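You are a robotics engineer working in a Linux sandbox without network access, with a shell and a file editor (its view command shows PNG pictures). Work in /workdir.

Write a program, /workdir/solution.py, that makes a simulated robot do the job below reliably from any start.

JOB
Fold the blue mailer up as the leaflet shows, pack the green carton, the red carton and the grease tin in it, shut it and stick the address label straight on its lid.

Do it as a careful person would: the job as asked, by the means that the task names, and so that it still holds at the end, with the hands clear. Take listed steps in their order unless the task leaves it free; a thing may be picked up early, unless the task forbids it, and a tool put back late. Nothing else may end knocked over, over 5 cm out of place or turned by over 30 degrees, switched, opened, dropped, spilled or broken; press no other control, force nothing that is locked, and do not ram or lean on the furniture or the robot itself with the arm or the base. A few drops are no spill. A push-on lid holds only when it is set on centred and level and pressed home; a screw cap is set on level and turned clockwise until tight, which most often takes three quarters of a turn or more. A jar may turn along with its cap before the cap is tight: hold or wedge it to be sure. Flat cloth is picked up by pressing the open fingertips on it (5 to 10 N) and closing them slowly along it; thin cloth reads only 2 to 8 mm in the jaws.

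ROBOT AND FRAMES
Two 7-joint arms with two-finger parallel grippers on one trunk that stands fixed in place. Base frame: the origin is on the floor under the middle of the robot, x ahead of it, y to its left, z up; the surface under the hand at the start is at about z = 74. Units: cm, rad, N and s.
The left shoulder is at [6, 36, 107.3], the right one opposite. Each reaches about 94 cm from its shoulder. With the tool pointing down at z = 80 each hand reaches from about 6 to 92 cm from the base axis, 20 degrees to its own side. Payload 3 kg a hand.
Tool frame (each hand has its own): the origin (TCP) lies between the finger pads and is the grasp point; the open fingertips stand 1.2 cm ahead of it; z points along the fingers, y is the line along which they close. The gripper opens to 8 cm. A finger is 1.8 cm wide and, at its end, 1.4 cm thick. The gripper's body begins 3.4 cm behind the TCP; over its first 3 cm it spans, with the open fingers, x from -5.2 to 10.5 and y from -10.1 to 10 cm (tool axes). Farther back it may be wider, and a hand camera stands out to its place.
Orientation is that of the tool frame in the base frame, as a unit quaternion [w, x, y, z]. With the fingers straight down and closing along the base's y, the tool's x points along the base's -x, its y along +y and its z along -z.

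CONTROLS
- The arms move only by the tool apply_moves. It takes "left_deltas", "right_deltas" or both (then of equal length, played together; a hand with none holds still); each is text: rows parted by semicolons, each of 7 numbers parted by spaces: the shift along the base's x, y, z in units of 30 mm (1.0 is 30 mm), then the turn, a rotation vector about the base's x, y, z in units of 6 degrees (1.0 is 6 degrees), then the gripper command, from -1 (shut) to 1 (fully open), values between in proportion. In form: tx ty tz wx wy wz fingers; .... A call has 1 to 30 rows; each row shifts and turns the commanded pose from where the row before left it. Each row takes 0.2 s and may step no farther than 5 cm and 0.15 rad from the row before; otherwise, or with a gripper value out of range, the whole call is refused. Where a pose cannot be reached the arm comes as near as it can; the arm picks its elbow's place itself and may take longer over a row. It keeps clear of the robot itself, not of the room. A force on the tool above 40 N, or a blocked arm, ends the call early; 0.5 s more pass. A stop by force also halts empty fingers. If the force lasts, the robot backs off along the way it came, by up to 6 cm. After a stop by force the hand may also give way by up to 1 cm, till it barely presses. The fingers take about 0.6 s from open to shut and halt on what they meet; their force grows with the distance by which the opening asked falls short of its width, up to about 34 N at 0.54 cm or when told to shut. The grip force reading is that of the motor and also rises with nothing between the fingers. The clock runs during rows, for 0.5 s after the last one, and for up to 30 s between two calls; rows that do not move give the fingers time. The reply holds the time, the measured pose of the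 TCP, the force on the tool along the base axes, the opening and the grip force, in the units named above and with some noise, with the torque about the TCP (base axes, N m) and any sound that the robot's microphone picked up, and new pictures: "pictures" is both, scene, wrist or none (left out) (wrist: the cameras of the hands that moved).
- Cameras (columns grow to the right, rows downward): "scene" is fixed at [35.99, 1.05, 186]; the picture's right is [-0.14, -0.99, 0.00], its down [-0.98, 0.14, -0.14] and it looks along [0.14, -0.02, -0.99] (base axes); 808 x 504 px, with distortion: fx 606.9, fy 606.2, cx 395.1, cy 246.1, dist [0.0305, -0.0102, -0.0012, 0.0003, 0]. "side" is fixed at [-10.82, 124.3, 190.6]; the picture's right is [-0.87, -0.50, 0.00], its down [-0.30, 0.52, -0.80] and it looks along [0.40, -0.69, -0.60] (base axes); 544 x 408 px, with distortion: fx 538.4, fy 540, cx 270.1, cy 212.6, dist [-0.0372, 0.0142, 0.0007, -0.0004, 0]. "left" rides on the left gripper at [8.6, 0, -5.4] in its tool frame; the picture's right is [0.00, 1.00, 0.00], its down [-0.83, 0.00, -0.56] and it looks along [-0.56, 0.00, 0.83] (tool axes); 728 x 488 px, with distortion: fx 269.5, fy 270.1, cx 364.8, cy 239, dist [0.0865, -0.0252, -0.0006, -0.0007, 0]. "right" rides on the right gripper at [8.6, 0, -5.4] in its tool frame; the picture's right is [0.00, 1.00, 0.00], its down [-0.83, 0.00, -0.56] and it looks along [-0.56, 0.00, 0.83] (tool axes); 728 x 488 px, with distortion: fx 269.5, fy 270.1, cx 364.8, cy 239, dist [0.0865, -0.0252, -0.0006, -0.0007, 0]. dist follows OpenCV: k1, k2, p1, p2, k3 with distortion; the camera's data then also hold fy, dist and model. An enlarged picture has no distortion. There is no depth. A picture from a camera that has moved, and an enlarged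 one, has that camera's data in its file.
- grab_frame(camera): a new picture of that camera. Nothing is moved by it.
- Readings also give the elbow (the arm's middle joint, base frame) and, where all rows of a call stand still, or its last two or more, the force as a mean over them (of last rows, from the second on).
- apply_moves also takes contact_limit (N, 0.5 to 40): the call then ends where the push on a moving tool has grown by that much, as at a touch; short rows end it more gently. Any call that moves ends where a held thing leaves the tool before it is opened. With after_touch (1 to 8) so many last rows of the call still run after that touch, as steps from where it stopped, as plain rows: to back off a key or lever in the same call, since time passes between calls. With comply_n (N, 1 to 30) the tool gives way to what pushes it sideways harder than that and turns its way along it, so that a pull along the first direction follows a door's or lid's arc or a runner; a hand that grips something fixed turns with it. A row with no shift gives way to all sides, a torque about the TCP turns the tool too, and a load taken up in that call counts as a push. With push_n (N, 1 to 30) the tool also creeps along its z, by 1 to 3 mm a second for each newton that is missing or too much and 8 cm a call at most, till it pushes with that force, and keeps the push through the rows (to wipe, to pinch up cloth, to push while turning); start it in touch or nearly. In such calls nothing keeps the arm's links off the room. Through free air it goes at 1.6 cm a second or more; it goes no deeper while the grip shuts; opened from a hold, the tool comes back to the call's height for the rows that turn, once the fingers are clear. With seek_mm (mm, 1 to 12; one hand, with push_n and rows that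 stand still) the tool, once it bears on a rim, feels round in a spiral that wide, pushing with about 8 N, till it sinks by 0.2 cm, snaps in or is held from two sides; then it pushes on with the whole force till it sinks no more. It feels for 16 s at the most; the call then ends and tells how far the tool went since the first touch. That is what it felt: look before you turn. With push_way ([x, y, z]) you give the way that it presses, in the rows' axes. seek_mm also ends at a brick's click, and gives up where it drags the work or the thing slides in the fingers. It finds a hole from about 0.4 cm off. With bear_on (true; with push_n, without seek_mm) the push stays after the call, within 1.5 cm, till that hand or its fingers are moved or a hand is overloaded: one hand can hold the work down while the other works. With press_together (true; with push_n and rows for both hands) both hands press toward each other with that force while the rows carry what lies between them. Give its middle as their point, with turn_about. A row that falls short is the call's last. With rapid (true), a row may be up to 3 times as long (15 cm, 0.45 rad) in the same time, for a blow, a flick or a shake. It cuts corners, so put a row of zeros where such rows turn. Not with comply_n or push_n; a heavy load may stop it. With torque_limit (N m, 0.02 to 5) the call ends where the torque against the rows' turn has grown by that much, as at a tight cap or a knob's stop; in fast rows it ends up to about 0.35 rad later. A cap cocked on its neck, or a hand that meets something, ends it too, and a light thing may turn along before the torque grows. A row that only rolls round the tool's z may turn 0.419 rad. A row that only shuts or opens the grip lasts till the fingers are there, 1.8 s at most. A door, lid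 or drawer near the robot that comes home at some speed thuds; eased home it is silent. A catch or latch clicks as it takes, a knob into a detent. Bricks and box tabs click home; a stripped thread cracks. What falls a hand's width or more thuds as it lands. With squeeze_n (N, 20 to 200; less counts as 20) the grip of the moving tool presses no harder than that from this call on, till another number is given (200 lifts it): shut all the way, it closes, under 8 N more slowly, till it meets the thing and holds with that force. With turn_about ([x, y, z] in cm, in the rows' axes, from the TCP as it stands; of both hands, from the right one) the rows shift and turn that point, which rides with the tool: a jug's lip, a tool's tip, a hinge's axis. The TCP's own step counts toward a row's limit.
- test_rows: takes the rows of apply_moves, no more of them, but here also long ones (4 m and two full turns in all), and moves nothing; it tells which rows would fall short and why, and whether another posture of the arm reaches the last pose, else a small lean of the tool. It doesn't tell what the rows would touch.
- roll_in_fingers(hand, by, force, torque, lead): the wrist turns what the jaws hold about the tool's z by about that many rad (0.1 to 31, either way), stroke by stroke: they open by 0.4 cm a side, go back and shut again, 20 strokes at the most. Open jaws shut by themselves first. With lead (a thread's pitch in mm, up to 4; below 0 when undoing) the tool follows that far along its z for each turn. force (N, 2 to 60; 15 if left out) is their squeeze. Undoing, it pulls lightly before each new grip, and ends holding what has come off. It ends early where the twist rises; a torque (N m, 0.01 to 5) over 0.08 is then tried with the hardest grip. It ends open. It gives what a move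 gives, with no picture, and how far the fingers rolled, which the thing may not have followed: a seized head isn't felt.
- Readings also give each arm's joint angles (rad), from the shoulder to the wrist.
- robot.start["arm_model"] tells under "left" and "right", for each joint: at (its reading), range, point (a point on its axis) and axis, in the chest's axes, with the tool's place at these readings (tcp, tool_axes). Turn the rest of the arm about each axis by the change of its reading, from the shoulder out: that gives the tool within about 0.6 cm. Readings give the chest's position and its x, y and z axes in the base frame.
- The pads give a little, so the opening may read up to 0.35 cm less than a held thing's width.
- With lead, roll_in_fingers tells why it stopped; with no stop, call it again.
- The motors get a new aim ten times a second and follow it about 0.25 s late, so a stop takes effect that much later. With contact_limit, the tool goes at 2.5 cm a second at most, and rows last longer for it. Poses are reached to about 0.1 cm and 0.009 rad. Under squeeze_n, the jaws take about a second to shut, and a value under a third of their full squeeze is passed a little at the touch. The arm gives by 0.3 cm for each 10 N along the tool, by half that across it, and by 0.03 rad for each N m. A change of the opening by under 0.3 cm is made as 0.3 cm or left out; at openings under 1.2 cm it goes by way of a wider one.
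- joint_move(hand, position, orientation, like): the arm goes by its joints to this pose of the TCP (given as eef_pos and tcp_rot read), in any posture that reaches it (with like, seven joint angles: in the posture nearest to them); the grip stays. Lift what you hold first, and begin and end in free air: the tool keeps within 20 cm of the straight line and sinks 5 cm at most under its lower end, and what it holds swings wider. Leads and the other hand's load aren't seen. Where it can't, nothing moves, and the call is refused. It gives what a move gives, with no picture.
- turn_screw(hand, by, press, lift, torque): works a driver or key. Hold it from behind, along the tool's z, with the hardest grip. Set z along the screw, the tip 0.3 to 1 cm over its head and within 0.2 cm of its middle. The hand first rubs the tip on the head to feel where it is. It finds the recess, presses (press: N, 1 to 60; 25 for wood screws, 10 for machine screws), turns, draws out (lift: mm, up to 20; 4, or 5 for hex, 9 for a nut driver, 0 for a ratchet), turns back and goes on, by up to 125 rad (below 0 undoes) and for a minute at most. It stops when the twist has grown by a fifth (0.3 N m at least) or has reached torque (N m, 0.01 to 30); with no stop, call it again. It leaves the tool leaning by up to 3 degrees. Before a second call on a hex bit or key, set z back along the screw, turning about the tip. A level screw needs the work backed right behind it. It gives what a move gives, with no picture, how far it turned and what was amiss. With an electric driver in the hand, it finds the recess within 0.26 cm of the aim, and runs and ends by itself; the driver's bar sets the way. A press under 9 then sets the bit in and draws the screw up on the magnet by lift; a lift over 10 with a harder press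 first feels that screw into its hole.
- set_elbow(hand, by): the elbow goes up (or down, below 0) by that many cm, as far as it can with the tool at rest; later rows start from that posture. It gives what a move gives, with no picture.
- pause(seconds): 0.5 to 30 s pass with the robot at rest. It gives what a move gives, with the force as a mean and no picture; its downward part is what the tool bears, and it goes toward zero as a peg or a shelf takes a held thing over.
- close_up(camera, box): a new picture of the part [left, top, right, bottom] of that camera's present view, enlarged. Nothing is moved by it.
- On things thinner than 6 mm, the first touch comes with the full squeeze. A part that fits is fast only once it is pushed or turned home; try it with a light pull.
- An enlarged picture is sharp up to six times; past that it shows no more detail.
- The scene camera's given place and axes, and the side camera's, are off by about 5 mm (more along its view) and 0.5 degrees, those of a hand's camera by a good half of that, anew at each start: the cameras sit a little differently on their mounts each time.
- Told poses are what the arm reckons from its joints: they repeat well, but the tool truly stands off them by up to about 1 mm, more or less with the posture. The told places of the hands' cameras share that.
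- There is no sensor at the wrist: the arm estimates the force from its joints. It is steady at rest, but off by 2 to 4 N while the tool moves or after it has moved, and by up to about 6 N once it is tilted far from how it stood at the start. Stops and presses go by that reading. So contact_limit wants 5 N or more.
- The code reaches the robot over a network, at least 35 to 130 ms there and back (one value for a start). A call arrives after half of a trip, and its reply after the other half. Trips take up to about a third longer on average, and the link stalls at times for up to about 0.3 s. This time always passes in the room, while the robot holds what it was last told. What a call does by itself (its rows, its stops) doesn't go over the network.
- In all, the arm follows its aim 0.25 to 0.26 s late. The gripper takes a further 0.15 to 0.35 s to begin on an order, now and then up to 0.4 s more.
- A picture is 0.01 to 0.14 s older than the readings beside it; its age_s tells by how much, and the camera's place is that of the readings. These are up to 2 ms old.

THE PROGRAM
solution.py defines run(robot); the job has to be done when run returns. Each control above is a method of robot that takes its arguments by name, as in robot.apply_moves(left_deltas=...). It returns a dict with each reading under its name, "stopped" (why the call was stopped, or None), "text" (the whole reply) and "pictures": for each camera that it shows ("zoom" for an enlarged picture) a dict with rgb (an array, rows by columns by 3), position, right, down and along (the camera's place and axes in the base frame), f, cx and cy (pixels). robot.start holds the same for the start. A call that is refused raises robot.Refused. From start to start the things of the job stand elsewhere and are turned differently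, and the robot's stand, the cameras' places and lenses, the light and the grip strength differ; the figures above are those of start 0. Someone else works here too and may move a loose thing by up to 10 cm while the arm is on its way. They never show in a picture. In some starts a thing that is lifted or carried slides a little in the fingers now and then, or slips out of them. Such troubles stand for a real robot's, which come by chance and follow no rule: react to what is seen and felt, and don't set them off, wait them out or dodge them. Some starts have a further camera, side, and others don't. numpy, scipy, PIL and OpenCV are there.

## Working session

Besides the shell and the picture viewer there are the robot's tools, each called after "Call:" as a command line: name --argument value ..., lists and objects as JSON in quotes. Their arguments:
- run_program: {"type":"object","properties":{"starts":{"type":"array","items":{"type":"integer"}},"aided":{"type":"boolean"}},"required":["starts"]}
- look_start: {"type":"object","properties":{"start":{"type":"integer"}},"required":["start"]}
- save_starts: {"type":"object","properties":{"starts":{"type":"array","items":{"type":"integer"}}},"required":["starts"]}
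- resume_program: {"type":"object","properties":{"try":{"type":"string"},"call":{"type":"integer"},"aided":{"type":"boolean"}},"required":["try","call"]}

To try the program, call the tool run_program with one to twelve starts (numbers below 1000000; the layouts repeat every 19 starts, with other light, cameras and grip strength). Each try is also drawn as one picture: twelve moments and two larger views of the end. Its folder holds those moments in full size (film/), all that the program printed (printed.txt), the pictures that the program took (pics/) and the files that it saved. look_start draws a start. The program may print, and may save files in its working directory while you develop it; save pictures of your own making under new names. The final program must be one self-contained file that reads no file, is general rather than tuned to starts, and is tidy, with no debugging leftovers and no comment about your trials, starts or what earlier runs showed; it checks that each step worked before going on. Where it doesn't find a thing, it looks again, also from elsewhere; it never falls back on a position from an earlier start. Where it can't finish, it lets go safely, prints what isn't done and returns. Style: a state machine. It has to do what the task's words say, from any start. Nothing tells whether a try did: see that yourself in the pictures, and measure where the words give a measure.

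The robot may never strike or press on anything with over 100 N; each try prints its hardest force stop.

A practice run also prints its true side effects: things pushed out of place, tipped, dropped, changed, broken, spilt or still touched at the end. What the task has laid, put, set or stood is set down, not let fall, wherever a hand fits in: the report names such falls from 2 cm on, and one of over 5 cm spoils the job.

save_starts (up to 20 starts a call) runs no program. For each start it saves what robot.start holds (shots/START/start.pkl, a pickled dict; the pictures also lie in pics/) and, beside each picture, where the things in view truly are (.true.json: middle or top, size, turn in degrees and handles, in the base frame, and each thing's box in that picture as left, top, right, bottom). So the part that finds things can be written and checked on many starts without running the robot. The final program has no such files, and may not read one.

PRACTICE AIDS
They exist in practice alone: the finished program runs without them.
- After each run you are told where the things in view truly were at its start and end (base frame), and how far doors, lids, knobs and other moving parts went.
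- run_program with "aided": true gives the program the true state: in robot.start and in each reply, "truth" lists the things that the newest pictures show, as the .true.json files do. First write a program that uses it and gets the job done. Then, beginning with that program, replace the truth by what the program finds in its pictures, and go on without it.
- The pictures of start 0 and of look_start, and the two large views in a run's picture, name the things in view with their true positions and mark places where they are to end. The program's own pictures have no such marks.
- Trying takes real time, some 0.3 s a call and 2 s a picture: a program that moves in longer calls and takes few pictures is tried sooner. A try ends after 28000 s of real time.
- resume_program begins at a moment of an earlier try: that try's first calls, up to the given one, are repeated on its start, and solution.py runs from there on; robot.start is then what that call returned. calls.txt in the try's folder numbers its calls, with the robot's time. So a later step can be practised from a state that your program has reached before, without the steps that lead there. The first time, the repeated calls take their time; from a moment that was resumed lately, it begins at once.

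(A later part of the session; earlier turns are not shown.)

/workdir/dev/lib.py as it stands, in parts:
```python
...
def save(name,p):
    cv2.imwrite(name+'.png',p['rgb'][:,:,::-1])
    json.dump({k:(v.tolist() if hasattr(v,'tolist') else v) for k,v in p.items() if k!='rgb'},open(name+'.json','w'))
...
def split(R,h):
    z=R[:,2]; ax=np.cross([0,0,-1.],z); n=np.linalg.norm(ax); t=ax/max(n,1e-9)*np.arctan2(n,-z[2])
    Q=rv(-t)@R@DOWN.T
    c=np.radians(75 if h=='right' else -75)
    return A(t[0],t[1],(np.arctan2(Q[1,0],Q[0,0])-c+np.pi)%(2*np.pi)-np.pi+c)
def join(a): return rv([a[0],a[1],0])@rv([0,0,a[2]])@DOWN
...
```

View /workdir/runs/135_start93/pics/483_zoom.png

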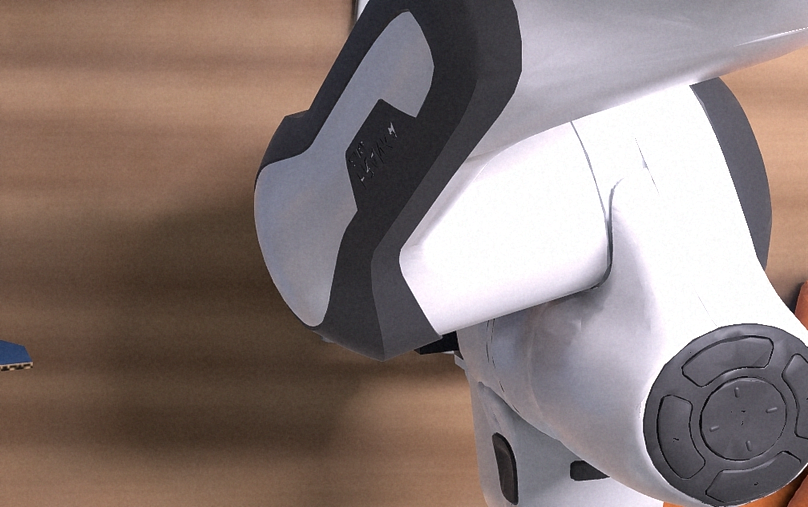

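View /workdir/runs/135_start93/pics/484_left.png

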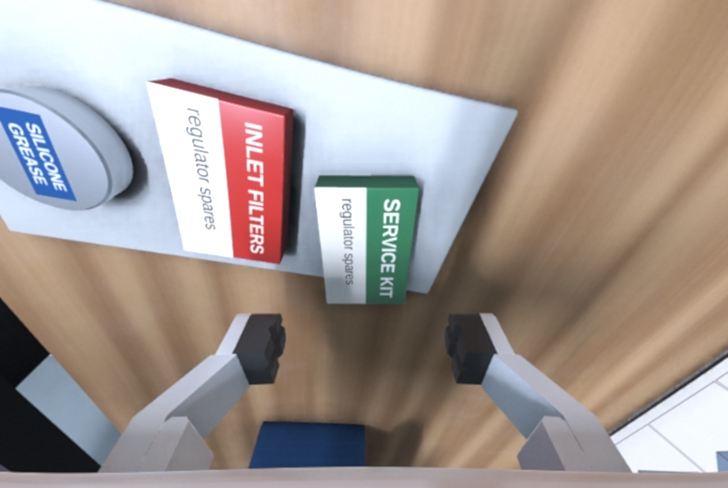

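```bash
cd /workdir; ls runs/135_start93 | head -20; sed -n 1,3p runs/135_start93/calls.txt | cut -c1-300; awk 'NR>=262 && NR<=330' runs/135_start93/calls.txt | cut -c1-200
```

```text
calls.txt
film
film.png
pics
printed.txt
solution.py
1 3.0 s apply_moves
2 3.0 s grab_frame
3 3.1 s grab_frame
262 484.0 s grab_frame
263 484.1 s grab_frame
264 484.8 s close_up
265 484.9 s grab_frame
266 484.9 s grab_frame
267 487.5 s apply_moves
268 487.6 s close_up
269 487.7 s grab_frame
270 489.2 s apply_moves
271 489.3 s close_up
272 489.5 s grab_frame
273 491.2 s apply_moves
274 493.3 s apply_moves
275 495.0 s apply_moves
276 496.4 s apply_moves
277 498.2 s apply_moves
278 499.6 s apply_moves
279 500.3 s apply_moves
280 500.4 s close_up
281 500.5 s grab_frame
282 500.6 s grab_frame
283 501.3 s close_up
284 501.4 s grab_frame
285 501.4 s grab_frame
286 504.8 s apply_moves
287 504.9 s close_up
288 505.0 s grab_frame
289 507.2 s apply_moves
290 507.2 s close_up
291 507.3 s grab_frame
292 509.0 s apply_moves
293 511.1 s apply_moves
294 512.7 s apply_moves
295 514.0 s apply_moves
296 516.0 s apply_moves
297 517.3 s apply_moves
298 518.2 s apply_moves
299 518.3 s close_up
300 518.4 s grab_frame
301 518.5 s grab_frame
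302 519.2 s close_up
303 519.3 s grab_frame
304 519.4 s grab_frame
305 521.9 s apply_moves
306 522.0 s close_up
307 522.0 s grab_frame
308 523.6 s apply_moves
309 523.7 s close_up
310 523.8 s grab_frame
311 525.5 s apply_moves
312 527.5 s apply_moves
313 529.3 s apply_moves
314 530.7 s apply_moves
315 532.5 s apply_moves
316 533.8 s apply_moves
317 534.6 s apply_moves
318 534.7 s close_up
319 534.8 s grab_frame
320 534.9 s grab_frame
321 535.5 s close_up
322 535.6 s grab_frame
323 535.7 s grab_frame
324 538.4 s apply_moves
325 538.4 s close_up
326 538.5 s grab_frame
327 539.9 s apply_moves
328 540.0 s close_up
329 540.1 s grab_frame
330 541.8 s apply_moves
```

```bash
cd /workdir; for s in 85 88 89 94; do echo == $s; cat runs/135_start$s/printed.txt | cut -c1-250; done; cat runs/130_start80/printed.txt | cut -c1-250; cat dev/lg.sh dev/ev.sh
```

```text
== 85
side_wall: stopped in row 3 (right hand): the force on the tool passed its limit at 40 N (the readings are from after the stop); the commanded pose is now the measured one
== 88
side_wall: stopped in row 1 (left hand): the force on the tool passed its limit at 40 N (the readings are from after the stop); the commanded pose is now the measured one
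== 89
back_wall: the mailer has slipped out of the left hand
side_wall: stopped in row 3 (left hand): the force on the tool passed its limit at 40 N (the readings are from after the stop); the commanded pose is now the measured one
place: the green carton has slipped out of the left hand
== 94
side_wall: stopped in row 1 (right hand): the arm was blocked (forearm on the other arm); the commanded pose is now the measured one
side_wall: stopped in row 3 (left hand): the force on the tool passed its limit at 40 N (the readings are from after the stop); the commanded pose is now the measured one
#!/bin/bash
# condensed log: looks, states, unusual moves
grep -v '^STATE\|^CAL\|straighten\|^#[0-9]* t=[0-9.]* [a-z_:0-9]* \(| [lr] e0\.[0-6][0-9] F-\?[0-9],-\?[0-9],-\?1\?[0-9] o[0-9.]* el[-0-9,]* \)*$' $1/log.txt | cut -c1-${2:-190}
#!/bin/bash
# events only
for r in "$@"; do echo "--- $r $(grep -o '^layout [0-9]*' $r/log.txt)"; grep -v '^STATE\|^CAL' $r/log.txt | grep 'TROUBLE\|HELD\|STUCK\|thud\|REFUSED\|force\|far as\|left the tool\|Traceback\|None' | cut -c1-170 | head -${N:-14}; done
```

```bash
cd /workdir; cp -r dev/f dev/f_ctx18; echo "STOP = 'centre'" > dev/f/94_stop.py; dev/mk.sh 90_dev.py 91_truth.py 94_stop.py; for s in 85 88 89 94; do echo == $s; python3 - <<E
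L=[l.split() for l in open('runs/135_start$s/calls.txt')]
out=[];t0=0
for n,t,_,c in L:
    t=float(t)
    if 200<t<480: out.append(f"{n}:{t-t0:.1f}" if c=='apply_moves' else c[0].upper())
    t0=t
print(' '.join(out))
E
done
```

```text
== 85
81:1.6 82:2.6 83:0.8 C G G 87:4.6 88:7.0 P 90:2.5 91:5.6 P 93:2.8 C G G 97:3.5 98:2.6 99:3.0 100:5.4 101:1.3 102:2.6 103:5.8 104:2.0 105:4.1 106:3.4 107:2.1 108:1.7 109:1.2 110:1.2 111:3.0 112:2.4 113:3.0 114:1.4 115:2.8 C G G 119:3.6 C G G 123:4.1 124:1.4 125:2.4 126:2.6 127:0.8 C G G 131:4.9 132:6.0 P 134:2.4 135:5.2 P 137:2.8 C G G 141:3.2 142:2.6 143:3.0 144:5.9 145:2.4 146:4.1 147:3.6 148:1.2 149:1.2 150:1.4 151:1.3 152:1.8 153:1.2 154:2.4 155:3.0 156:0.8 C G G 160:4.0 C G G 164:4.8 165:1.4 166:0.8 167:2.6 168:0.8 C G G 172:6.9 173:1.6 174:4.0 175:3.2 176:1.6 177:1.3 178:3.0 179:2.1 180:3.2 181:1.2 182:2.6 183:2.6 C G G 187:3.4 C G G 191:4.2 192:1.4 193:2.2 194:2.6 195:0.8 196:4.1 197:2.0 C G G C G G 204:2.2 C G 207:1.5 C G 210:1.7 211:2.0 212:2.2 213:1.8 214:4.2 C G G 218:1.4 219:3.6 220:1.8 221:3.8
== 88
76:5.3 P 78:2.8 C G G 82:3.5 83:2.5 84:3.0 85:5.3 86:1.3 87:2.6 88:5.7 89:2.0 90:4.0 91:4.0 92:1.9 93:1.6 94:1.2 95:2.0 96:1.1 97:3.0 98:2.5 99:3.2 100:1.3 101:2.6 C G G 105:3.8 C G G 109:4.1 110:1.3 111:2.4 112:2.5 113:0.8 C G G 117:4.7 118:6.0 P 120:2.3 121:5.8 P 123:2.8 C G G 127:3.1 128:2.6 129:3.0 130:5.3 131:2.6 132:4.2 133:3.3 134:2.0 135:1.7 136:1.2 137:1.6 138:0.7 139:1.2 140:1.8 141:1.1 142:2.4 143:3.1 144:0.7 C G G 148:3.6 C G G 152:4.2 153:1.3 154:1.8 155:2.6 156:0.7 157:4.0 158:2.1 C G G C G G 165:2.6 C G 168:1.6 C G 171:1.8 172:2.0 173:2.5 174:1.8 175:4.1 C G G 179:1.3 180:3.5 181:1.8 182:3.7 183:3.1 J C G G C G G C G G 194:2.7 C G 197:1.8 C G 200:2.0 201:2.0 202:2.1 203:1.8 204:3.7 C G G 208:1.3 209:3.6 210:1.7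 211:3.4 212:3.1 C G G C G G C G G 222:3.5 C G 225:1.4 C G 228:1.5 229:2.1 230:2.1 231:1.8 232:6.3 C G G 236:1.3 237:3.6 238:1.7 239:3.6 240:3.0 J
== 89
P 86:4.2 87:2.7 88:2.2 C G G 92:3.3 C G G 96:4.0 97:1.4 98:1.8 99:2.6 100:0.8 C G G 104:5.1 105:7.1 P 107:2.5 108:5.5 P 110:3.0 C G G 114:3.5 115:2.6 116:3.0 117:5.4 118:1.3 119:2.6 120:5.8 121:2.0 122:4.0 123:3.9 124:1.2 125:1.2 126:3.0 127:2.6 128:3.1 129:1.4 130:2.6 C G G 134:4.6 C G G 138:4.6 139:1.4 140:2.8 141:2.6 142:0.8 C G G 146:4.8 147:6.0 P 149:2.5 150:5.9 P 152:2.8 C G G 156:3.2 157:2.6 158:3.0 159:5.4 160:2.6 161:4.7 162:3.2 163:1.4 164:1.7 165:1.0 166:1.4 167:1.8 168:1.2 169:2.4 170:3.1 171:0.8 C G G 175:4.2 C G G 179:4.5 180:1.4 181:0.8 182:3.2 183:0.8 C G G 187:6.9 188:1.2 189:4.0 190:3.4 191:1.6 192:1.2 193:3.7 194:2.1 195:3.0 196:1.2 197:2.6 198:2.6 J C G G 203:4.1 C G G 207:4.9 208:1.4 209:1.6 210:2.6
== 94
C G G 89:4.9 90:6.9 P 92:2.5 93:5.7 P 95:2.8 C G G 99:3.4 100:2.6 101:3.0 102:5.4 103:1.2 104:2.6 105:5.8 106:1.9 107:4.3 108:3.1 109:1.6 110:1.2 111:2.9 112:2.5 113:3.0 114:1.4 115:2.5 C G G 119:4.6 C G G 123:4.9 124:1.3 125:2.6 126:2.6 127:0.8 C G G 131:4.6 132:6.3 P 134:2.4 135:5.6 P 137:2.7 C G G 141:3.2 142:2.6 143:3.0 144:5.3 145:2.6 146:4.5 147:3.3 148:1.6 149:1.2 150:3.6 151:0.8 152:0.6 153:1.8 154:1.3 155:2.4 156:3.1 157:0.9 C G G 161:4.4 C G G 165:4.9 166:1.4 167:1.8 168:2.6 169:0.7 170:4.0 171:2.0 C G G C G G 178:2.6 C G 181:1.7 C G 184:1.7 185:1.9 186:2.0 187:1.8 188:5.2 C G G 192:2.0 193:3.6 194:1.6 195:3.7 196:3.0 J C G G C G G C G G 207:2.7 C G 210:1.7 C G 213:2.4 C G 216:1.7 217:2.7 218:2.2 219:1.8 220:4.0 C G G 224:1.3 225:3.5 226:1.8 227:3.4 228:3.1 C G G C G G C G G 238:3.5 C G 241:1.3 C G 244:1.5 245:2.0 246:2.1
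```

Call:
run_program --starts '[85,88,89,94]' --aided true

```text
start 85: the program ran to its end; ended at 401 s after 165 calls; force stops 0; side effects: none; picture: runs/136_start85/film.png
truly, at the start (base frame, cm): blue mailer middle [46.0, 3.1, 74.1], turned -100.0 degrees; green carton middle [55.3, 35.2, 75.6], turned -85.0 degrees; blue mailer inside top [46.4, 3.0, 74.3], turned -100.0 degrees; red carton middle [47.5, 34.5, 75.6], turned -85.0 degrees; grease tin middle [39.9, 33.9, 75.6], turned -85.0 degrees; address label middle [47.0, -31.1, 81.5], turned -101.0 degrees; blue mailer right outer wall middle [43.8, -10.0, 74.1], turned to -0.0 degrees (shut 90.0, open 0.0); blue mailer right back ear middle [52.8, -10.3, 74.1], turned to 0.0 degrees (shut 90.0, open 0.0); blue mailer right wall top middle [43.1, -13.8, 74.1], turned to 0.0 degrees (shut 90.0, open 0.0); blue mailer back wall middle [55.0, 1.6, 74.1], turned to -0.0 degrees (shut 90.0, open 0.0); order board middle [47.3, 34.5, 74.4], turned -85.0 degrees; blue mailer right front ear middle [35.1, -7.2, 74.1], turned to -0.0 degrees (shut 90.0, open 0.0); blue mailer right inner wall middle [42.5, -17.4, 74.1], turned to 0.0 degrees (shut 90.0, open 0.0); blue mailer right lid wing middle [61.9, -11.0, 74.1], turned to 0.0 degrees (shut 90.0, open 0.0); blue mailer front wall middle [37.0, 4.6, 74.1], turned to 0.0 degrees (shut 90.0, open 0.0); blue mailer lid middle [63.8, 0.1, 74.1], turned to -0.0 degrees (shut 90.0, open 0.0)
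truly, at the end (base frame, cm): blue mailer middle [57.5, 16.0, 74.1], turned -90.0 degrees; green carton middle [55.3, 35.2, 75.6], turned -85.0 degrees; blue mailer inside top [57.9, 16.0, 74.3], turned -90.0 degrees; red carton middle [47.5, 34.5, 75.6], turned -85.0 degrees; grease tin middle [39.9, 33.9, 75.6], turned -85.0 degrees; address label middle [47.0, -31.1, 81.5], turned -101.0 degrees; blue mailer left lid wing middle [63.3, 27.2, 86.5], turned to 0.1 degrees (shut 90.0, open 0.0); blue mailer tuck flap middle [63.2, 16.0, 95.1], turned to 1.1 degrees (shut 90.0, open 0.0); blue mailer left wall top middle [57.5, 25.5, 81.0], turned to 92.2 degrees (shut 90.0, open 0.0); blue mailer lid middle [63.3, 16.0, 86.5], turned to 0.7 degrees (shut 90.0, open 0.0); label feeder middle [51.3, -31.9, 77.7], turned -101.0 degrees; blue mailer left outer wall middle [57.5, 25.9, 77.6], turned to 89.6 degrees (shut 90.0, open 0.0); blue mailer left inner wall middle [57.5, 25.1, 77.6], turned to 87.2 degrees (shut 90.0, open 0.0); blue mailer left back ear middle [60.7, 25.5, 77.5], turned to 89.5 degrees (shut 90.0, open 0.0); blue mailer left front ear middle [54.3, 25.5, 77.5], turned to 89.5 degrees (shut 90.0, open 0.0); order board middle [47.3, 34.5, 74.4], turned -85.0 degrees
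truly, parts that move: blue mailer right outer wall turns from 90 (shut) to 0 (open) degrees: -0 at the start, -0 to 90.3 on the way, 89.6 at the end; blue mailer right back ear turns from 90 (shut) to 0 (open) degrees: 0 at the start, -1.2 to 146 on the way, 89.5 at the end; blue mailer right wall top turns from 90 (shut) to 0 (open) degrees: 0 at the start, 0 to 99.4 on the way, 86.8 at the end; blue mailer back wall turns from 90 (shut) to 0 (open) degrees: -0 at the start, -0.1 to 90.2 on the way, 89.1 at the end; blue mailer right front ear turns from 90 (shut) to 0 (open) degrees: -0 at the start, -26.8 to 134 on the way, 89.5 at the end; blue mailer right inner wall turns from 90 (shut) to 0 (open) degrees: 0 at the start, 0 to 108.3 on the way, 92.6 at the end; blue mailer right lid wing turns from 90 (shut) to 0 (open) degrees: 0 at the start, 0 to 6.9 on the way, 1.2 at the end; blue mailer front wall turns from 90 (shut) to 0 (open) degrees: 0 at the start, 0 to 146.2 on the way, 89.4 at the end
Not done: fold the mailer, pack the green carton, pack the red carton, pack the grease tin, shut the lid, stick the label

start 88: the program ran to its end; ended at 360 s after 145 calls; force stops 0; side effects: none; picture: runs/136_start88/film.png
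truly, at the start (base frame, cm): blue mailer middle [55.1, -4.8, 74.1], turned -95.0 degrees; green carton middle [49.8, 25.7, 75.6], turned 96.0 degrees; blue mailer inside top [55.5, -4.8, 74.3], turned -95.0 degrees; red carton middle [57.5, 26.5, 75.6], turned 96.0 degrees; grease tin middle [65.1, 27.2, 75.6], turned 96.0 degrees; address label middle [56.4, -44.8, 81.5], turned -79.0 degrees; order board middle [57.7, 26.5, 74.4], turned 96.0 degrees; orange towel middle [74.8, 46.0, 75.9], its own corners [[71.8, 41.2, 74.3], [66.2, 49.6, 74.3], [69.7, 50.9, 78.0], [87.1, 37.5, 74.3]], 36% lying open; blue mailer left inner wall middle [56.9, 16.0, 74.1], turned to 0.0 degrees (shut 90.0, open 0.0); blue mailer right outer wall middle [53.9, -18.0, 74.1], turned to -0.0 degrees (shut 90.0, open 0.0); blue mailer right front ear middle [45.1, -16.0, 74.1], turned to -0.0 degrees (shut 90.0, open 0.0); blue mailer left wall top middle [56.6, 12.3, 74.1], turned to 0.0 degrees (shut 90.0, open 0.0); blue mailer right wall top middle [53.6, -21.8, 74.1], turned to 0.0 degrees (shut 90.0, open 0.0); blue mailer front wall middle [46.0, -4.0, 74.1], turned to 0.0 degrees (shut 90.0, open 0.0); blue mailer right inner wall middle [53.3, -25.5, 74.1], turned to 0.0 degrees (shut 90.0, open 0.0); blue mailer right back ear middle [63.0, -17.5, 74.1], turned to 0.0 degrees (shut 90.0, open 0.0)
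truly, at the end (base frame, cm): blue mailer middle [60.0, 7.7, 74.1], turned -90.0 degrees; green carton middle [49.8, 25.7, 75.6], turned 96.0 degrees; blue mailer inside top [60.4, 7.7, 74.3], turned -90.0 degrees; red carton middle [57.5, 26.5, 75.6], turned 96.0 degrees; grease tin middle [65.1, 27.2, 75.6], turned 96.0 degrees; address label middle [56.4, -44.8, 81.5], turned -79.0 degrees; blue mailer left lid wing middle [65.6, 19.0, 86.5], turned to 0.0 degrees (shut 90.0, open 0.0); label feeder middle [60.6, -44.0, 77.7], turned -79.0 degrees; blue mailer tuck flap middle [65.5, 7.7, 95.1], turned to 1.1 degrees (shut 90.0, open 0.0); blue mailer left wall top middle [60.0, 17.2, 81.1], turned to 83.5 degrees (shut 90.0, open 0.0); order board middle [57.7, 26.5, 74.4], turned 96.0 degrees; blue mailer left outer wall middle [60.0, 17.6, 77.6], turned to 89.6 degrees (shut 90.0, open 0.0); blue mailer left front ear middle [56.8, 17.2, 77.5], turned to 89.5 degrees (shut 90.0, open 0.0); blue mailer left inner wall middle [60.0, 16.9, 77.7], turned to 95.9 degrees (shut 90.0, open 0.0); orange towel middle [74.8, 46.0, 75.9], its own corners [[71.8, 41.2, 74.3], [66.2, 49.6, 74.3], [69.7, 50.9, 78.0], [87.1, 37.5, 74.3]], 36% lying open; blue mailer left back ear middle [63.2, 17.2, 77.5], turned to 89.5 degrees (shut 90.0, open 0.0)
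truly, parts that move: blue mailer left inner wall turns from 90 (shut) to 0 (open) degrees: 0 at the start, 0 to 109.1 on the way, 95.9 at the end; blue mailer right outer wall turns from 90 (shut) to 0 (open) degrees: -0 at the start, -0 to 90.3 on the way, 89.6 at the end; blue mailer right front ear turns from 90 (shut) to 0 (open) degrees: -0 at the start, -25.3 to 134.4 on the way, 89.5 at the end; blue mailer left wall top turns from 90 (shut) to 0 (open) degrees: 0 at the start, -0.5 to 98.1 on the way, 83.5 at the end; blue mailer right wall top turns from 90 (shut) to 0 (open) degrees: 0 at the start, 0 to 98.1 on the way, 82.5 at the end; blue mailer front wall turns from 90 (shut) to 0 (open) degrees: 0 at the start, 0 to 145.6 on the way, 89.7 at the end; blue mailer right inner wall turns from 90 (shut) to 0 (open) degrees: 0 at the start, 0 to 105.3 on the way, 96.8 at the end; blue mailer right back ear turns from 90 (shut) to 0 (open) degrees: 0 at the start, -1.3 to 142.3 on the way, 89.5 at the end
Not done: fold the mailer, pack the green carton, pack the red carton, pack the grease tin, shut the lid, stick the label

start 89: the program ran to its end; ended at 389 s after 159 calls; force stops 0; side effects: none; picture: runs/136_start89/film.png
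truly, at the start (base frame, cm): blue mailer middle [52.3, -2.0, 74.1], turned -116.0 degrees; green carton middle [54.5, 28.8, 75.6], turned 83.0 degrees; blue mailer inside top [52.7, -2.2, 74.3], turned -116.0 degrees; red carton middle [62.3, 27.9, 75.6], turned 83.0 degrees; grease tin middle [69.8, 27.0, 75.6], turned 83.0 degrees; address label middle [54.0, -44.9, 81.5], turned -76.0 degrees; blue mailer right back ear middle [55.2, -16.7, 74.1], turned to 0.0 degrees (shut 90.0, open 0.0); blue mailer back wall middle [60.5, -6.0, 74.1], turned to -0.0 degrees (shut 90.0, open 0.0); blue mailer right lid wing middle [63.7, -20.0, 74.1], turned to 0.0 degrees (shut 90.0, open 0.0); order board middle [62.5, 27.8, 74.4], turned 83.0 degrees; blue mailer left inner wall middle [61.3, 16.7, 74.1], turned to 0.0 degrees (shut 90.0, open 0.0); blue mailer lid middle [68.6, -9.8, 74.1], turned to -0.0 degrees (shut 90.0, open 0.0); blue mailer left wall top middle [59.7, 13.4, 74.1], turned to 0.0 degrees (shut 90.0, open 0.0); blue mailer left front ear middle [49.4, 12.7, 74.1], turned to -0.0 degrees (shut 90.0, open 0.0); blue mailer right outer wall middle [46.5, -14.0, 74.1], turned to -0.0 degrees (shut 90.0, open 0.0); blue mailer left outer wall middle [58.1, 10.0, 74.1], turned to -0.0 degrees (shut 90.0, open 0.0)
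truly, at the end (base frame, cm): blue mailer middle [60.0, 9.0, 74.1], turned -90.0 degrees; green carton middle [54.5, 28.8, 75.6], turned 83.0 degrees; blue mailer inside top [60.4, 9.0, 74.3], turned -90.0 degrees; red carton middle [62.3, 27.9, 75.6], turned 83.0 degrees; grease tin middle [69.8, 27.0, 75.6], turned 83.0 degrees; address label middle [54.0, -44.9, 81.5], turned -76.0 degrees; blue mailer left lid wing middle [65.7, 20.3, 86.5], turned to 0.1 degrees (shut 90.0, open 0.0); label feeder middle [58.2, -43.8, 77.7], turned -76.0 degrees; blue mailer tuck flap middle [65.7, 9.0, 95.1], turned to 1.1 degrees (shut 90.0, open 0.0); blue mailer left wall top middle [60.0, 18.5, 81.1], turned to 82.0 degrees (shut 90.0, open 0.0); order board middle [62.5, 27.8, 74.4], turned 83.0 degrees; blue mailer left outer wall middle [60.0, 18.9, 77.6], turned to 89.6 degrees (shut 90.0, open 0.0); blue mailer left front ear middle [56.8, 18.5, 77.5], turned to 89.5 degrees (shut 90.0, open 0.0); blue mailer left inner wall middle [60.0, 18.2, 77.7], turned to 97.3 degrees (shut 90.0, open 0.0); blue mailer left back ear middle [63.2, 18.5, 77.5], turned to 89.5 degrees (shut 90.0, open 0.0); blue mailer lid middle [65.7, 9.0, 86.5], turned to 0.8 degrees (shut 90.0, open 0.0)
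truly, parts that move: blue mailer right back ear turns from 90 (shut) to 0 (open) degrees: 0 at the start, -1.2 to 142.9 on the way, 89.5 at the end; blue mailer back wall turns from 90 (shut) to 0 (open) degrees: -0 at the start, -0.1 to 89.7 on the way, 89.2 at the end; blue mailer right lid wing turns from 90 (shut) to 0 (open) degrees: 0 at the start, 0 to 3.2 on the way, 1.3 at the end; blue mailer left inner wall turns from 90 (shut) to 0 (open) degrees: 0 at the start, 0 to 102.7 on the way, 97.3 at the end; blue mailer lid turns from 90 (shut) to 0 (open) degrees: -0 at the start, -0 to 12.9 on the way, 0.8 at the end; blue mailer left wall top turns from 90 (shut) to 0 (open) degrees: 0 at the start, -0.5 to 92.7 on the way, 82 at the end; blue mailer left front ear turns from 90 (shut) to 0 (open) degrees: -0 at the start, -27.9 to 131.6 on the way, 89.5 at the end; blue mailer right outer wall turns from 90 (shut) to 0 (open) degrees: -0 at the start, -0.1 to 90.4 on the way, 89.6 at the end
Not done: fold the mailer, pack the green carton, pack the red carton, pack the grease tin, shut the lid, stick the label

start 94: the program ran to its end; ended at 378 s after 159 calls; force stops 0; side effects: none; picture: runs/136_start94/film.png
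truly, at the start (base frame, cm): blue mailer middle [51.8, -6.2, 74.1], turned -64.0 degrees; green carton middle [65.1, 27.5, 75.6], turned -91.0 degrees; blue mailer inside top [52.2, -6.0, 74.3], turned -64.0 degrees; red carton middle [57.3, 27.6, 75.6], turned -91.0 degrees; grease tin middle [49.7, 27.7, 75.6], turned -91.0 degrees; address label middle [58.6, -43.3, 81.5], turned -100.0 degrees; order board middle [57.1, 27.6, 74.4], turned -91.0 degrees; blue mailer right back ear middle [65.1, -13.1, 74.1], turned to 0.0 degrees (shut 90.0, open 0.0); blue mailer right wall top middle [59.2, -21.6, 74.1], turned to 0.0 degrees (shut 90.0, open 0.0); blue mailer right outer wall middle [57.5, -18.2, 74.1], turned to -0.0 degrees (shut 90.0, open 0.0); blue mailer right inner wall middle [60.8, -24.9, 74.1], turned to 0.0 degrees (shut 90.0, open 0.0); blue mailer right lid wing middle [72.9, -8.5, 74.1], turned to 0.0 degrees (shut 90.0, open 0.0); blue mailer left lid wing middle [63.2, 11.8, 74.1], turned to 0.0 degrees (shut 90.0, open 0.0); blue mailer back wall middle [60.0, -2.2, 74.1], turned to -0.0 degrees (shut 90.0, open 0.0); blue mailer right front ear middle [48.9, -20.9, 74.1], turned to -0.0 degrees (shut 90.0, open 0.0); blue mailer left back ear middle [54.7, 8.5, 74.1], turned to 0.0 degrees (shut 90.0, open 0.0)
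truly, at the end (base frame, cm): blue mailer middle [59.9, 9.1, 74.1], turned -90.0 degrees; green carton middle [65.1, 27.5, 75.6], turned -91.0 degrees; blue mailer inside top [60.3, 9.1, 74.3], turned -90.0 degrees; red carton middle [57.3, 27.6, 75.6], turned -91.0 degrees; grease tin middle [49.7, 27.7, 75.6], turned -91.0 degrees; address label middle [58.6, -43.3, 81.5], turned -100.0 degrees; blue mailer left lid wing middle [65.5, 20.3, 86.5], turned to 0.0 degrees (shut 90.0, open 0.0); label feeder middle [62.8, -44.0, 77.7], turned -100.0 degrees; blue mailer tuck flap middle [65.3, 9.1, 95.1], turned to 1.1 degrees (shut 90.0, open 0.0); blue mailer left wall top middle [59.9, 18.6, 81.1], turned to 81.2 degrees (shut 90.0, open 0.0); order board middle [57.1, 27.6, 74.4], turned -91.0 degrees; blue mailer left outer wall middle [59.9, 18.9, 77.6], turned to 89.7 degrees (shut 90.0, open 0.0); blue mailer left inner wall middle [59.9, 18.2, 77.8], turned to 98.2 degrees (shut 90.0, open 0.0); blue mailer left front ear middle [56.7, 18.6, 77.5], turned to 89.5 degrees (shut 90.0, open 0.0); blue mailer left back ear middle [63.0, 18.6, 77.5], turned to 89.5 degrees (shut 90.0, open 0.0); blue mailer lid middle [65.5, 9.1, 86.5], turned to 0.7 degrees (shut 90.0, open 0.0)
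truly, parts that move: blue mailer right back ear turns from 90 (shut) to 0 (open) degrees: 0 at the start, -1.2 to 146.1 on the way, 89.5 at the end; blue mailer right wall top turns from 90 (shut) to 0 (open) degrees: 0 at the start, -0.1 to 98.1 on the way, 82 at the end; blue mailer right outer wall turns from 90 (shut) to 0 (open) degrees: -0 at the start, -0 to 90.3 on the way, 89.6 at the end; blue mailer right inner wall turns from 90 (shut) to 0 (open) degrees: 0 at the start, -0.1 to 106.2 on the way, 97.4 at the end; blue mailer right lid wing turns from 90 (shut) to 0 (open) degrees: 0 at the start, 0 to 3 on the way, 1.3 at the end; blue mailer left lid wing turns from 90 (shut) to 0 (open) degrees: 0 at the start, 0 to 0 on the way, 0 at the end; blue mailer back wall turns from 90 (shut) to 0 (open) degrees: -0 at the start, -0 to 90 on the way, 89.9 at the end; blue mailer right front ear turns from 90 (shut) to 0 (open) degrees: -0 at the start, -24.3 to 133.8 on the way, 89.5 at the end
Not done: fold the mailer, pack the green carton, pack the red carton, pack the grease tin, shut the lid, stick the label
```

```bash
cd /workdir; for s in 85 88 89 94; do echo == $s; grep -n 'lock_side\|side_wall:[0-9]* ' runs/136_start$s/log.txt | grep -v 'LOOK' | cut -d: -f2- | cut -c1-150; done
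```

```text
== 85
#100 t=259 side_wall:1598 | l e0.04 F2,0,2 o7.03 el23,26 
#104 t=271 side_wall:1607 | l e0.05 F2,2,1 o7.03 el25,24 
#105 t=275 lock_side:1657 | l e0.12 F2,0,2 o5.45 el24,19 
#106 t=278 lock_side:1659 | l e0.04 F0,0,-1 o2.15 el25,20 
#107 t=280 lock_side:1660 | l e0.13 F1,0,3 o1.82 el25,20 
#108 t=282 lock_side:1662 | l e0.13 F1,3,3 o1.25 el25,21 
#109 t=283 lock_side:1662 | l e0.11 F0,1,2 o1.12 el25,21 
#110 t=285 lock_side:1662 | l e0.10 F1,2,3 o1.06 el25,22 
#111 t=286 lock_side:1662 | l e0.05 F1,1,1 o0.92 el26,23 
#112 t=289 lock_side:1665 | l e0.29 F1,2,4 o1.25 el23,17  heard: click, click
#113 t=292 lock_side:1668 | l e0.07 F1,2,-1 o3.17 el23,16 
#114 t=295 lock_side:1669 | l e0.03 F2,0,-1 o4.49 el12,34 
#115 t=298 side_wall:1610 | r e0.12 F1,0,1 o0.00 el22,-30 
#145 t=365 side_wall:1598 | r e0.11 F1,-2,2 o7.03 el22,-16 
#146 t=367 side_wall:1607 | r e0.08 F1,0,2 o7.03 el25,-18 
#147 t=371 lock_side:1657 | r e0.14 F0,2,5 o5.45 el26,-16 
#148 t=374 lock_side:1659 | r e0.54 F2,2,1 o2.90 el26,-17 stopped in row 9 (right hand): the held thing left the tool; the commanded pose is now the m
#149 t=376 lock_side:1659 | r e0.09 F2,1,2 o1.95 el27,-17 
#150 t=377 lock_side:1660 | r e0.18 F0,3,3 o1.88 el27,-17 
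#151 t=379 lock_side:1662 | r e0.20 F0,3,5 o1.32 el27,-18 
#152 t=380 lock_side:1662 | r e0.16 F0,4,3 o1.16 el27,-18 
#153 t=381 lock_side:1662 | r e0.09 F2,4,4 o1.02 el27,-19 
#154 t=382 lock_side:1662 | r e0.11 F1,4,4 o1.06 el27,-19 
#155 t=386 lock_side:1665 | r e0.27 F-1,1,4 o1.12 el26,-16  heard: click, click
#156 t=388 lock_side:1668 | r e0.11 F0,0,1 o3.20 el26,-16 
#157 t=391 lock_side:1669 | r e0.08 F0,-1,0 o4.49 el16,-30 
== 88
#85 t=229 side_wall:1598 | l e0.07 F-2,0,0 o7.04 el26,21 
#89 t=241 side_wall:1607 | l e0.02 F-2,0,1 o7.04 el27,19 
#90 t=244 lock_side:1657 | l e0.16 F-1,-2,0 o5.44 el26,15 
#91 t=248 lock_side:1659 | l e0.08 F-1,0,0 o2.24 el26,16 
#92 t=250 lock_side:1660 | l e0.17 F-2,-2,2 o1.76 el26,16 
#93 t=252 lock_side:1662 | l e0.20 F-1,0,4 o1.24 el26,17 
#94 t=253 lock_side:1662 | l e0.19 F0,0,1 o1.12 el26,17 
#95 t=254 lock_side:1662 | l e0.20 F0,1,3 o1.04 el27,17 
#96 t=256 lock_side:1662 | l e0.12 F-2,1,2 o0.92 el27,18  heard: click, click
#97 t=258 lock_side:1665 | l e0.19 F-1,0,4 o1.28 el25,13 
#98 t=260 lock_side:1668 | l e0.01 F-1,-1,0 o3.20 el25,13 
#99 t=263 lock_side:1669 | l e0.05 F0,-1,-1 o4.48 el17,28 
#100 t=265 side_wall:1610 | r e0.07 F0,-1,1 o0.00 el25,-33 
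#130 t=330 side_wall:1598 | r e0.05 F1,0,3 o7.04 el24,-21 
#131 t=332 side_wall:1607 | r e0.06 F0,0,3 o7.04 el27,-24 
#132 t=336 lock_side:1657 | r e0.05 F1,-1,2 o5.44 el30,-23 
#133 t=340 lock_side:1659 | r e0.15 F1,4,1 o2.24 el30,-24 
#134 t=341 lock_side:1660 | r e0.20 F0,2,4 o1.48 el30,-24 
#135 t=342 lock_side:1662 | r e0.23 F0,4,3 o0.96 el30,-24 
#136 t=346 lock_side:1665 | r e0.26 F-1,1,6 o1.28 el33,-27  heard: click, click
#137 t=348 lock_side:1668 | r e0.05 F1,-2,1 o3.16 el33,-27 
#138 t=351 lock_side:1669 | r e0.07 F1,0,0 o4.48 el18,-36 
== 89
#100 t=252 side_wall:1598 | l e0.07 F-2,0,4 o6.96 el25,22 
#104 t=263 side_wall:1607 | l e0.08 F0,-2,4 o6.96 el26,21 
#105 t=268 lock_side:1657 | l e0.08 F0,-1,4 o5.37 el25,16 
#106 t=271 lock_side:1659 | l e0.05 F0,-1,2 o2.12 el25,17 
#107 t=273 lock_side:1660 | l e0.11 F0,0,4 o0.93 el25,17 
#108 t=274 lock_side:1662 | l e0.13 F-1,-4,5 o0.93 el26,18 
#109 t=277 lock_side:1665 | l e0.23 F0,-1,6 o1.28 el24,14  heard: click, click
#110 t=279 lock_side:1668 | l e0.08 F0,-1,4 o3.25 el24,14 
#111 t=283 lock_side:1669 | l e0.02 F-2,-1,0 o4.55 el16,30 
#112 t=284 side_wall:1610 | r e0.10 F0,0,1 o0.00 el24,-32 
#142 t=352 side_wall:1598 | r e0.09 F0,-4,1 o6.99 el24,-20 
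#143 t=355 side_wall:1607 | r e0.09 F0,0,4 o7.02 el27,-23 
#144 t=360 lock_side:1657 | r e0.07 F-2,1,2 o5.45 el30,-23 
#145 t=363 lock_side:1659 | r e0.12 F2,1,3 o1.97 el30,-24 stopped in row 12 (right hand): the held thing left the tool; the commanded pose is now the 
#146 t=364 lock_side:1660 | r e0.20 F-2,2,2 o1.77 el30,-24 
#147 t=366 lock_side:1662 | r e0.24 F-1,4,5 o1.13 el30,-25 
#148 t=367 lock_side:1662 | r e0.20 F-1,3,5 o0.99 el31,-25 
#149 t=371 lock_side:1665 | r e0.28 F1,2,4 o1.28 el34,-27  heard: click, click
#150 t=372 lock_side:1668 | r e0.06 F-1,1,2 o3.19 el34,-27 
#151 t=375 lock_side:1669 | r e0.05 F0,0,0 o4.47 el20,-38 
== 94
#102 t=249 side_wall:1598 | l e0.09 F1,1,-1 o7.00 el26,23 
#106 t=261 side_wall:1607 | l e0.04 F1,-1,1 o7.04 el27,22 
#107 t=265 lock_side:1657 | l e0.11 F1,-2,2 o5.44 el26,18 
#108 t=268 lock_side:1659 | l e0.09 F0,-2,-2 o2.14 el26,18 
#109 t=270 lock_side:1660 | l e0.20 F1,-1,1 o0.88 el27,18 
#110 t=271 lock_side:1662 | l e0.24 F0,-4,4 o0.88 el27,19 
#111 t=274 lock_side:1665 | l e0.29 F0,0,5 o1.26 el25,16  heard: click, click
#112 t=276 lock_side:1668 | l e0.04 F0,-2,-1 o3.16 el25,15 
#113 t=279 lock_side:1669 | l e0.07 F1,-2,-2 o4.45 el16,30 
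#114 t=281 side_wall:1610 | r e0.10 F-2,0,-1 o0.00 el23,-29 
#144 t=348 side_wall:1598 | r e0.14 F0,-3,1 o7.00 el24,-20 
#145 t=350 side_wall:1607 | r e0.13 F0,0,1 o7.00 el27,-22 
#146 t=355 lock_side:1657 | r e0.12 F0,0,0 o5.41 el30,-23 
#147 t=358 lock_side:1659 | r e0.24 F0,-1,-1 o2.24 el30,-24 stopped in row 12 (right hand): the held thing left the tool; the commanded pose is now th
#148 t=359 lock_side:1660 | r e0.35 F0,0,4 o0.92 el30,-24 
#149 t=361 lock_side:1662 | r e0.35 F-1,4,3 o0.92 el30,-24 
#150 t=364 lock_side:1665 | r e0.43 F-3,3,5 o1.26 el32,-26  heard: click, click
#151 t=367 lock_side:1668 | r e0.08 F0,-1,-1 o3.16 el32,-25 
#152 t=370 lock_side:1669 | r e0.12 F-1,2,-3 o4.45 el18,-34 
```

```bash
cd /workdir; cat > solution.py <<'E'
import numpy as np
from PIL import Image
def run(robot):
    s = robot.start
    print(s['text'][:1500])
    for c in ('left', 'right', 'scene'):
        Image.fromarray(robot.grab_frame(camera=c)['pictures'][c]['rgb']).save(c + '.png')
E
```

```text
(no output)
```

Call:
resume_program --try "135_start89" --call 166

```text
start 89: the program ran to its end; ended at 402 s after 3 calls; force stops 1, the hardest at 40 N; side effects: order box front is still touched; order box right side is still touched; order box right inner is still touched; picture: runs/137_start89/film.png
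truly, at the start (base frame, cm): blue mailer middle [52.3, -2.0, 74.1], turned -116.0 degrees; green carton middle [54.5, 28.8, 75.6], turned 83.0 degrees; blue mailer inside top [52.7, -2.2, 74.3], turned -116.0 degrees; red carton middle [62.3, 27.9, 75.6], turned 83.0 degrees; grease tin middle [69.8, 27.0, 75.6], turned 83.0 degrees; address label middle [54.0, -44.9, 81.5], turned -76.0 degrees; blue mailer right back ear middle [55.2, -16.7, 74.1], turned to 0.0 degrees (shut 90.0, open 0.0); blue mailer back wall middle [60.5, -6.0, 74.1], turned to -0.0 degrees (shut 90.0, open 0.0); blue mailer right lid wing middle [63.7, -20.0, 74.1], turned to 0.0 degrees (shut 90.0, open 0.0); order board middle [62.5, 27.8, 74.4], turned 83.0 degrees; blue mailer left inner wall middle [61.3, 16.7, 74.1], turned to 0.0 degrees (shut 90.0, open 0.0); blue mailer lid middle [68.6, -9.8, 74.1], turned to -0.0 degrees (shut 90.0, open 0.0); blue mailer left wall top middle [59.7, 13.4, 74.1], turned to 0.0 degrees (shut 90.0, open 0.0); blue mailer left front ear middle [49.4, 12.7, 74.1], turned to -0.0 degrees (shut 90.0, open 0.0); blue mailer right outer wall middle [46.5, -14.0, 74.1], turned to -0.0 degrees (shut 90.0, open 0.0); blue mailer left outer wall middle [58.1, 10.0, 74.1], turned to -0.0 degrees (shut 90.0, open 0.0)
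truly, at the end (base frame, cm): blue mailer middle [60.1, 8.9, 74.2], turned -90.0 degrees; green carton middle [54.5, 28.8, 75.6], turned 83.0 degrees; blue mailer inside top [60.5, 8.9, 74.3], turned -90.0 degrees; red carton middle [62.3, 27.9, 75.6], turned 83.0 degrees; grease tin middle [69.8, 27.0, 75.6], turned 83.0 degrees; address label middle [54.0, -44.9, 81.5], turned -76.0 degrees; blue mailer right inner wall middle [60.1, -0.3, 77.8], turned to 106.6 degrees (shut 90.0, open 0.0); blue mailer right outer wall middle [60.1, -1.0, 77.6], turned to 89.9 degrees (shut 90.0, open 0.0); blue mailer right wall top middle [60.1, -0.6, 81.2], turned to 73.6 degrees (shut 90.0, open 0.0); blue mailer right front ear middle [56.9, -0.6, 77.5], turned to 89.5 degrees (shut 90.0, open 0.0); blue mailer right back ear middle [63.4, -0.6, 77.6], turned to 89.5 degrees (shut 90.0, open 0.0); blue mailer left front ear middle [56.9, 18.4, 77.6], turned to 89.5 degrees (shut 90.0, open 0.0); blue mailer front wall middle [54.4, 8.9, 77.6], turned to 88.7 degrees (shut 90.0, open 0.0); blue mailer left inner wall middle [60.1, 18.0, 77.8], turned to 99.4 degrees (shut 90.0, open 0.0); blue mailer left wall top middle [60.1, 18.4, 81.1], turned to 79.9 degrees (shut 90.0, open 0.0); blue mailer left outer wall middle [60.1, 18.7, 77.7], turned to 89.7 degrees (shut 90.0, open 0.0)
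truly, parts that move: blue mailer right back ear turns from 90 (shut) to 0 (open) degrees: 0 at the start, -1.2 to 144.6 on the way, 89.5 at the end; blue mailer back wall turns from 90 (shut) to 0 (open) degrees: -0 at the start, -0 to 90.4 on the way, 89.3 at the end; blue mailer right lid wing turns from 90 (shut) to 0 (open) degrees: 0 at the start, 0 to 2.8 on the way, 1.4 at the end; blue mailer left inner wall turns from 90 (shut) to 0 (open) degrees: 0 at the start, 0 to 110.4 on the way, 99.4 at the end; blue mailer lid turns from 90 (shut) to 0 (open) degrees: -0 at the start, -0 to 12.8 on the way, 1.1 at the end; blue mailer left wall top turns from 90 (shut) to 0 (open) degrees: 0 at the start, -0.5 to 89 on the way, 79.9 at the end; blue mailer left front ear turns from 90 (shut) to 0 (open) degrees: -0 at the start, -25.4 to 127.5 on the way, 89.5 at the end; blue mailer right outer wall turns from 90 (shut) to 0 (open) degrees: -0 at the start, -0 to 90.4 on the way, 89.9 at the end
clock: 401.4
left_eef_pos: [54.34, 14.48, 79.65]
left_tcp_rot: [0.134, 0.698, 0.692, -0.121]
left_force: [-2.5, -1.4, 2.1]
left_torque: [0.11, -0.15, -0.12]
left_opening: 0.29
left_grip_force: 32.3
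left_joint angles: [0.531, 0.452, -0.11, 2.276, 1.019, 0.436, -2.086]
left_elbow: [24.69, 26.11, 132.1]
right_eef_pos: [60.15, -0.63, 78.66]
right_tcp_rot: [0.006, 0.0, 1.0, 0.013]
right_force: [0.7, 1.1, 0.6]
right_torque: [-0.24, 0.01, 0.09]
right_opening: 0.93
right_grip_force: 31.6
right_joint angles: [0.365, 0.721, 0.218, 1.826, -0.229, 0.595, 0.716]
right_elbow: [30.49, -24.69, 125.69]
left joints allow a turn about the tool's z of: [3.142, -4.189]
chest position: [0.02, -0.01, 107.29]
chest axes: [[1.0, 0.0, 0.0], [0.0, 1.0, 0.0], [0.0, 0.0, 1.0]]
stops so far: 1, the hardest at 40 N
stopped in row 4 (left hand): the force on the tool changed by as much as was asked; the commanded pose now lies on the row's line, as far along as the tool got
```

Call:
resume_program --try "135_start89" --call 165

```text
start 89: the program ran to its end; ended at 401 s after 3 calls; force stops 1, the hardest at 40 N; side effects: order box front is still touched; order box right side is still touched; order box right inner is still touched; picture: runs/138_start89/film.png
truly, at the start (base frame, cm): blue mailer middle [52.3, -2.0, 74.1], turned -116.0 degrees; green carton middle [54.5, 28.8, 75.6], turned 83.0 degrees; blue mailer inside top [52.7, -2.2, 74.3], turned -116.0 degrees; red carton middle [62.3, 27.9, 75.6], turned 83.0 degrees; grease tin middle [69.8, 27.0, 75.6], turned 83.0 degrees; address label middle [54.0, -44.9, 81.5], turned -76.0 degrees; blue mailer right back ear middle [55.2, -16.7, 74.1], turned to 0.0 degrees (shut 90.0, open 0.0); blue mailer back wall middle [60.5, -6.0, 74.1], turned to -0.0 degrees (shut 90.0, open 0.0); blue mailer right lid wing middle [63.7, -20.0, 74.1], turned to 0.0 degrees (shut 90.0, open 0.0); order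 board middle [62.5, 27.8, 74.4], turned 83.0 degrees; blue mailer left inner wall middle [61.3, 16.7, 74.1], turned to 0.0 degrees (shut 90.0, open 0.0); blue mailer lid middle [68.6, -9.8, 74.1], turned to -0.0 degrees (shut 90.0, open 0.0); blue mailer left wall top middle [59.7, 13.4, 74.1], turned to 0.0 degrees (shut 90.0, open 0.0); blue mailer left front ear middle [49.4, 12.7, 74.1], turned to -0.0 degrees (shut 90.0, open 0.0); blue mailer right outer wall middle [46.5, -14.0, 74.1], turned to -0.0 degrees (shut 90.0, open 0.0); blue mailer left outer wall middle [58.1, 10.0, 74.1], turned to -0.0 degrees (shut 90.0, open 0.0)
truly, at the end (base frame, cm): blue mailer middle [60.1, 8.9, 74.2], turned -90.0 degrees; green carton middle [54.5, 28.8, 75.6], turned 83.0 degrees; blue mailer inside top [60.5, 8.9, 74.4], turned -90.0 degrees; red carton middle [62.3, 27.9, 75.6], turned 83.0 degrees; grease tin middle [69.8, 27.0, 75.6], turned 83.0 degrees; address label middle [54.0, -44.9, 81.5], turned -76.0 degrees; blue mailer right inner wall middle [60.1, -0.3, 77.9], turned to 107.2 degrees (shut 90.0, open 0.0); blue mailer right outer wall middle [60.1, -1.0, 77.6], turned to 89.9 degrees (shut 90.0, open 0.0); blue mailer right wall top middle [60.1, -0.7, 81.2], turned to 73.0 degrees (shut 90.0, open 0.0); blue mailer right front ear middle [56.9, -0.6, 77.6], turned to 89.5 degrees (shut 90.0, open 0.0); blue mailer right back ear middle [63.4, -0.7, 77.6], turned to 89.5 degrees (shut 90.0, open 0.0); blue mailer left front ear middle [56.9, 18.4, 77.7], turned to 89.5 degrees (shut 90.0, open 0.0); blue mailer front wall middle [54.4, 8.9, 77.7], turned to 88.5 degrees (shut 90.0, open 0.0); blue mailer left inner wall middle [60.1, 18.0, 77.9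], turned to 99.4 degrees (shut 90.0, open 0.0); blue mailer left wall top middle [60.2, 18.4, 81.2], turned to 79.9 degrees (shut 90.0, open 0.0); blue mailer left outer wall middle [60.1, 18.7, 77.7], turned to 89.7 degrees (shut 90.0, open 0.0)
truly, parts that move: blue mailer right back ear turns from 90 (shut) to 0 (open) degrees: 0 at the start, -1.2 to 144.6 on the way, 89.5 at the end; blue mailer back wall turns from 90 (shut) to 0 (open) degrees: -0 at the start, -0 to 90.4 on the way, 89.3 at the end; blue mailer right lid wing turns from 90 (shut) to 0 (open) degrees: 0 at the start, 0 to 2.8 on the way, 1.4 at the end; blue mailer left inner wall turns from 90 (shut) to 0 (open) degrees: 0 at the start, 0 to 110.4 on the way, 99.4 at the end; blue mailer lid turns from 90 (shut) to 0 (open) degrees: -0 at the start, -0 to 12.8 on the way, 1.1 at the end; blue mailer left wall top turns from 90 (shut) to 0 (open) degrees: 0 at the start, -0.5 to 89 on the way, 79.9 at the end; blue mailer left front ear turns from 90 (shut) to 0 (open) degrees: -0 at the start, -25.4 to 127.5 on the way, 89.5 at the end; blue mailer right outer wall turns from 90 (shut) to 0 (open) degrees: -0 at the start, -0 to 90.4 on the way, 89.9 at the end
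clock: 400.0
left_eef_pos: [54.32, 14.4, 79.73]
left_tcp_rot: [0.131, 0.698, 0.694, -0.122]
left_force: [-1.5, -2.0, 3.8]
left_torque: [0.06, -0.13, -0.22]
left_opening: 0.29
left_grip_force: 32.3
left_joint angles: [0.538, 0.45, -0.117, 2.278, 1.011, 0.44, -2.072]
left_elbow: [24.59, 26.01, 132.2]
right_eef_pos: [60.17, -0.7, 78.68]
right_tcp_rot: [0.004, -0.001, 1.0, 0.018]
right_force: [0.8, 0.3, 0.0]
right_torque: [-0.52, -0.3, 0.07]
right_opening: 0.93
right_grip_force: 26.8
right_joint angles: [0.354, 0.721, 0.227, 1.831, -0.222, 0.588, 0.705]
right_elbow: [30.59, -24.99, 125.79]
right joints allow a turn about the tool's z of: [1.222, -4.887]
chest position: [0.03, -0.02, 107.29]
chest axes: [[1.0, 0.0, -0.0001], [0.0, 1.0, 0.0001], [0.0001, -0.0001, 1.0]]
stops so far: 1, the hardest at 40 N
stopped in row 3 (left hand): the force on the tool passed its limit at 40 N (the readings are from after the stop); the commanded pose is now the measured one
```

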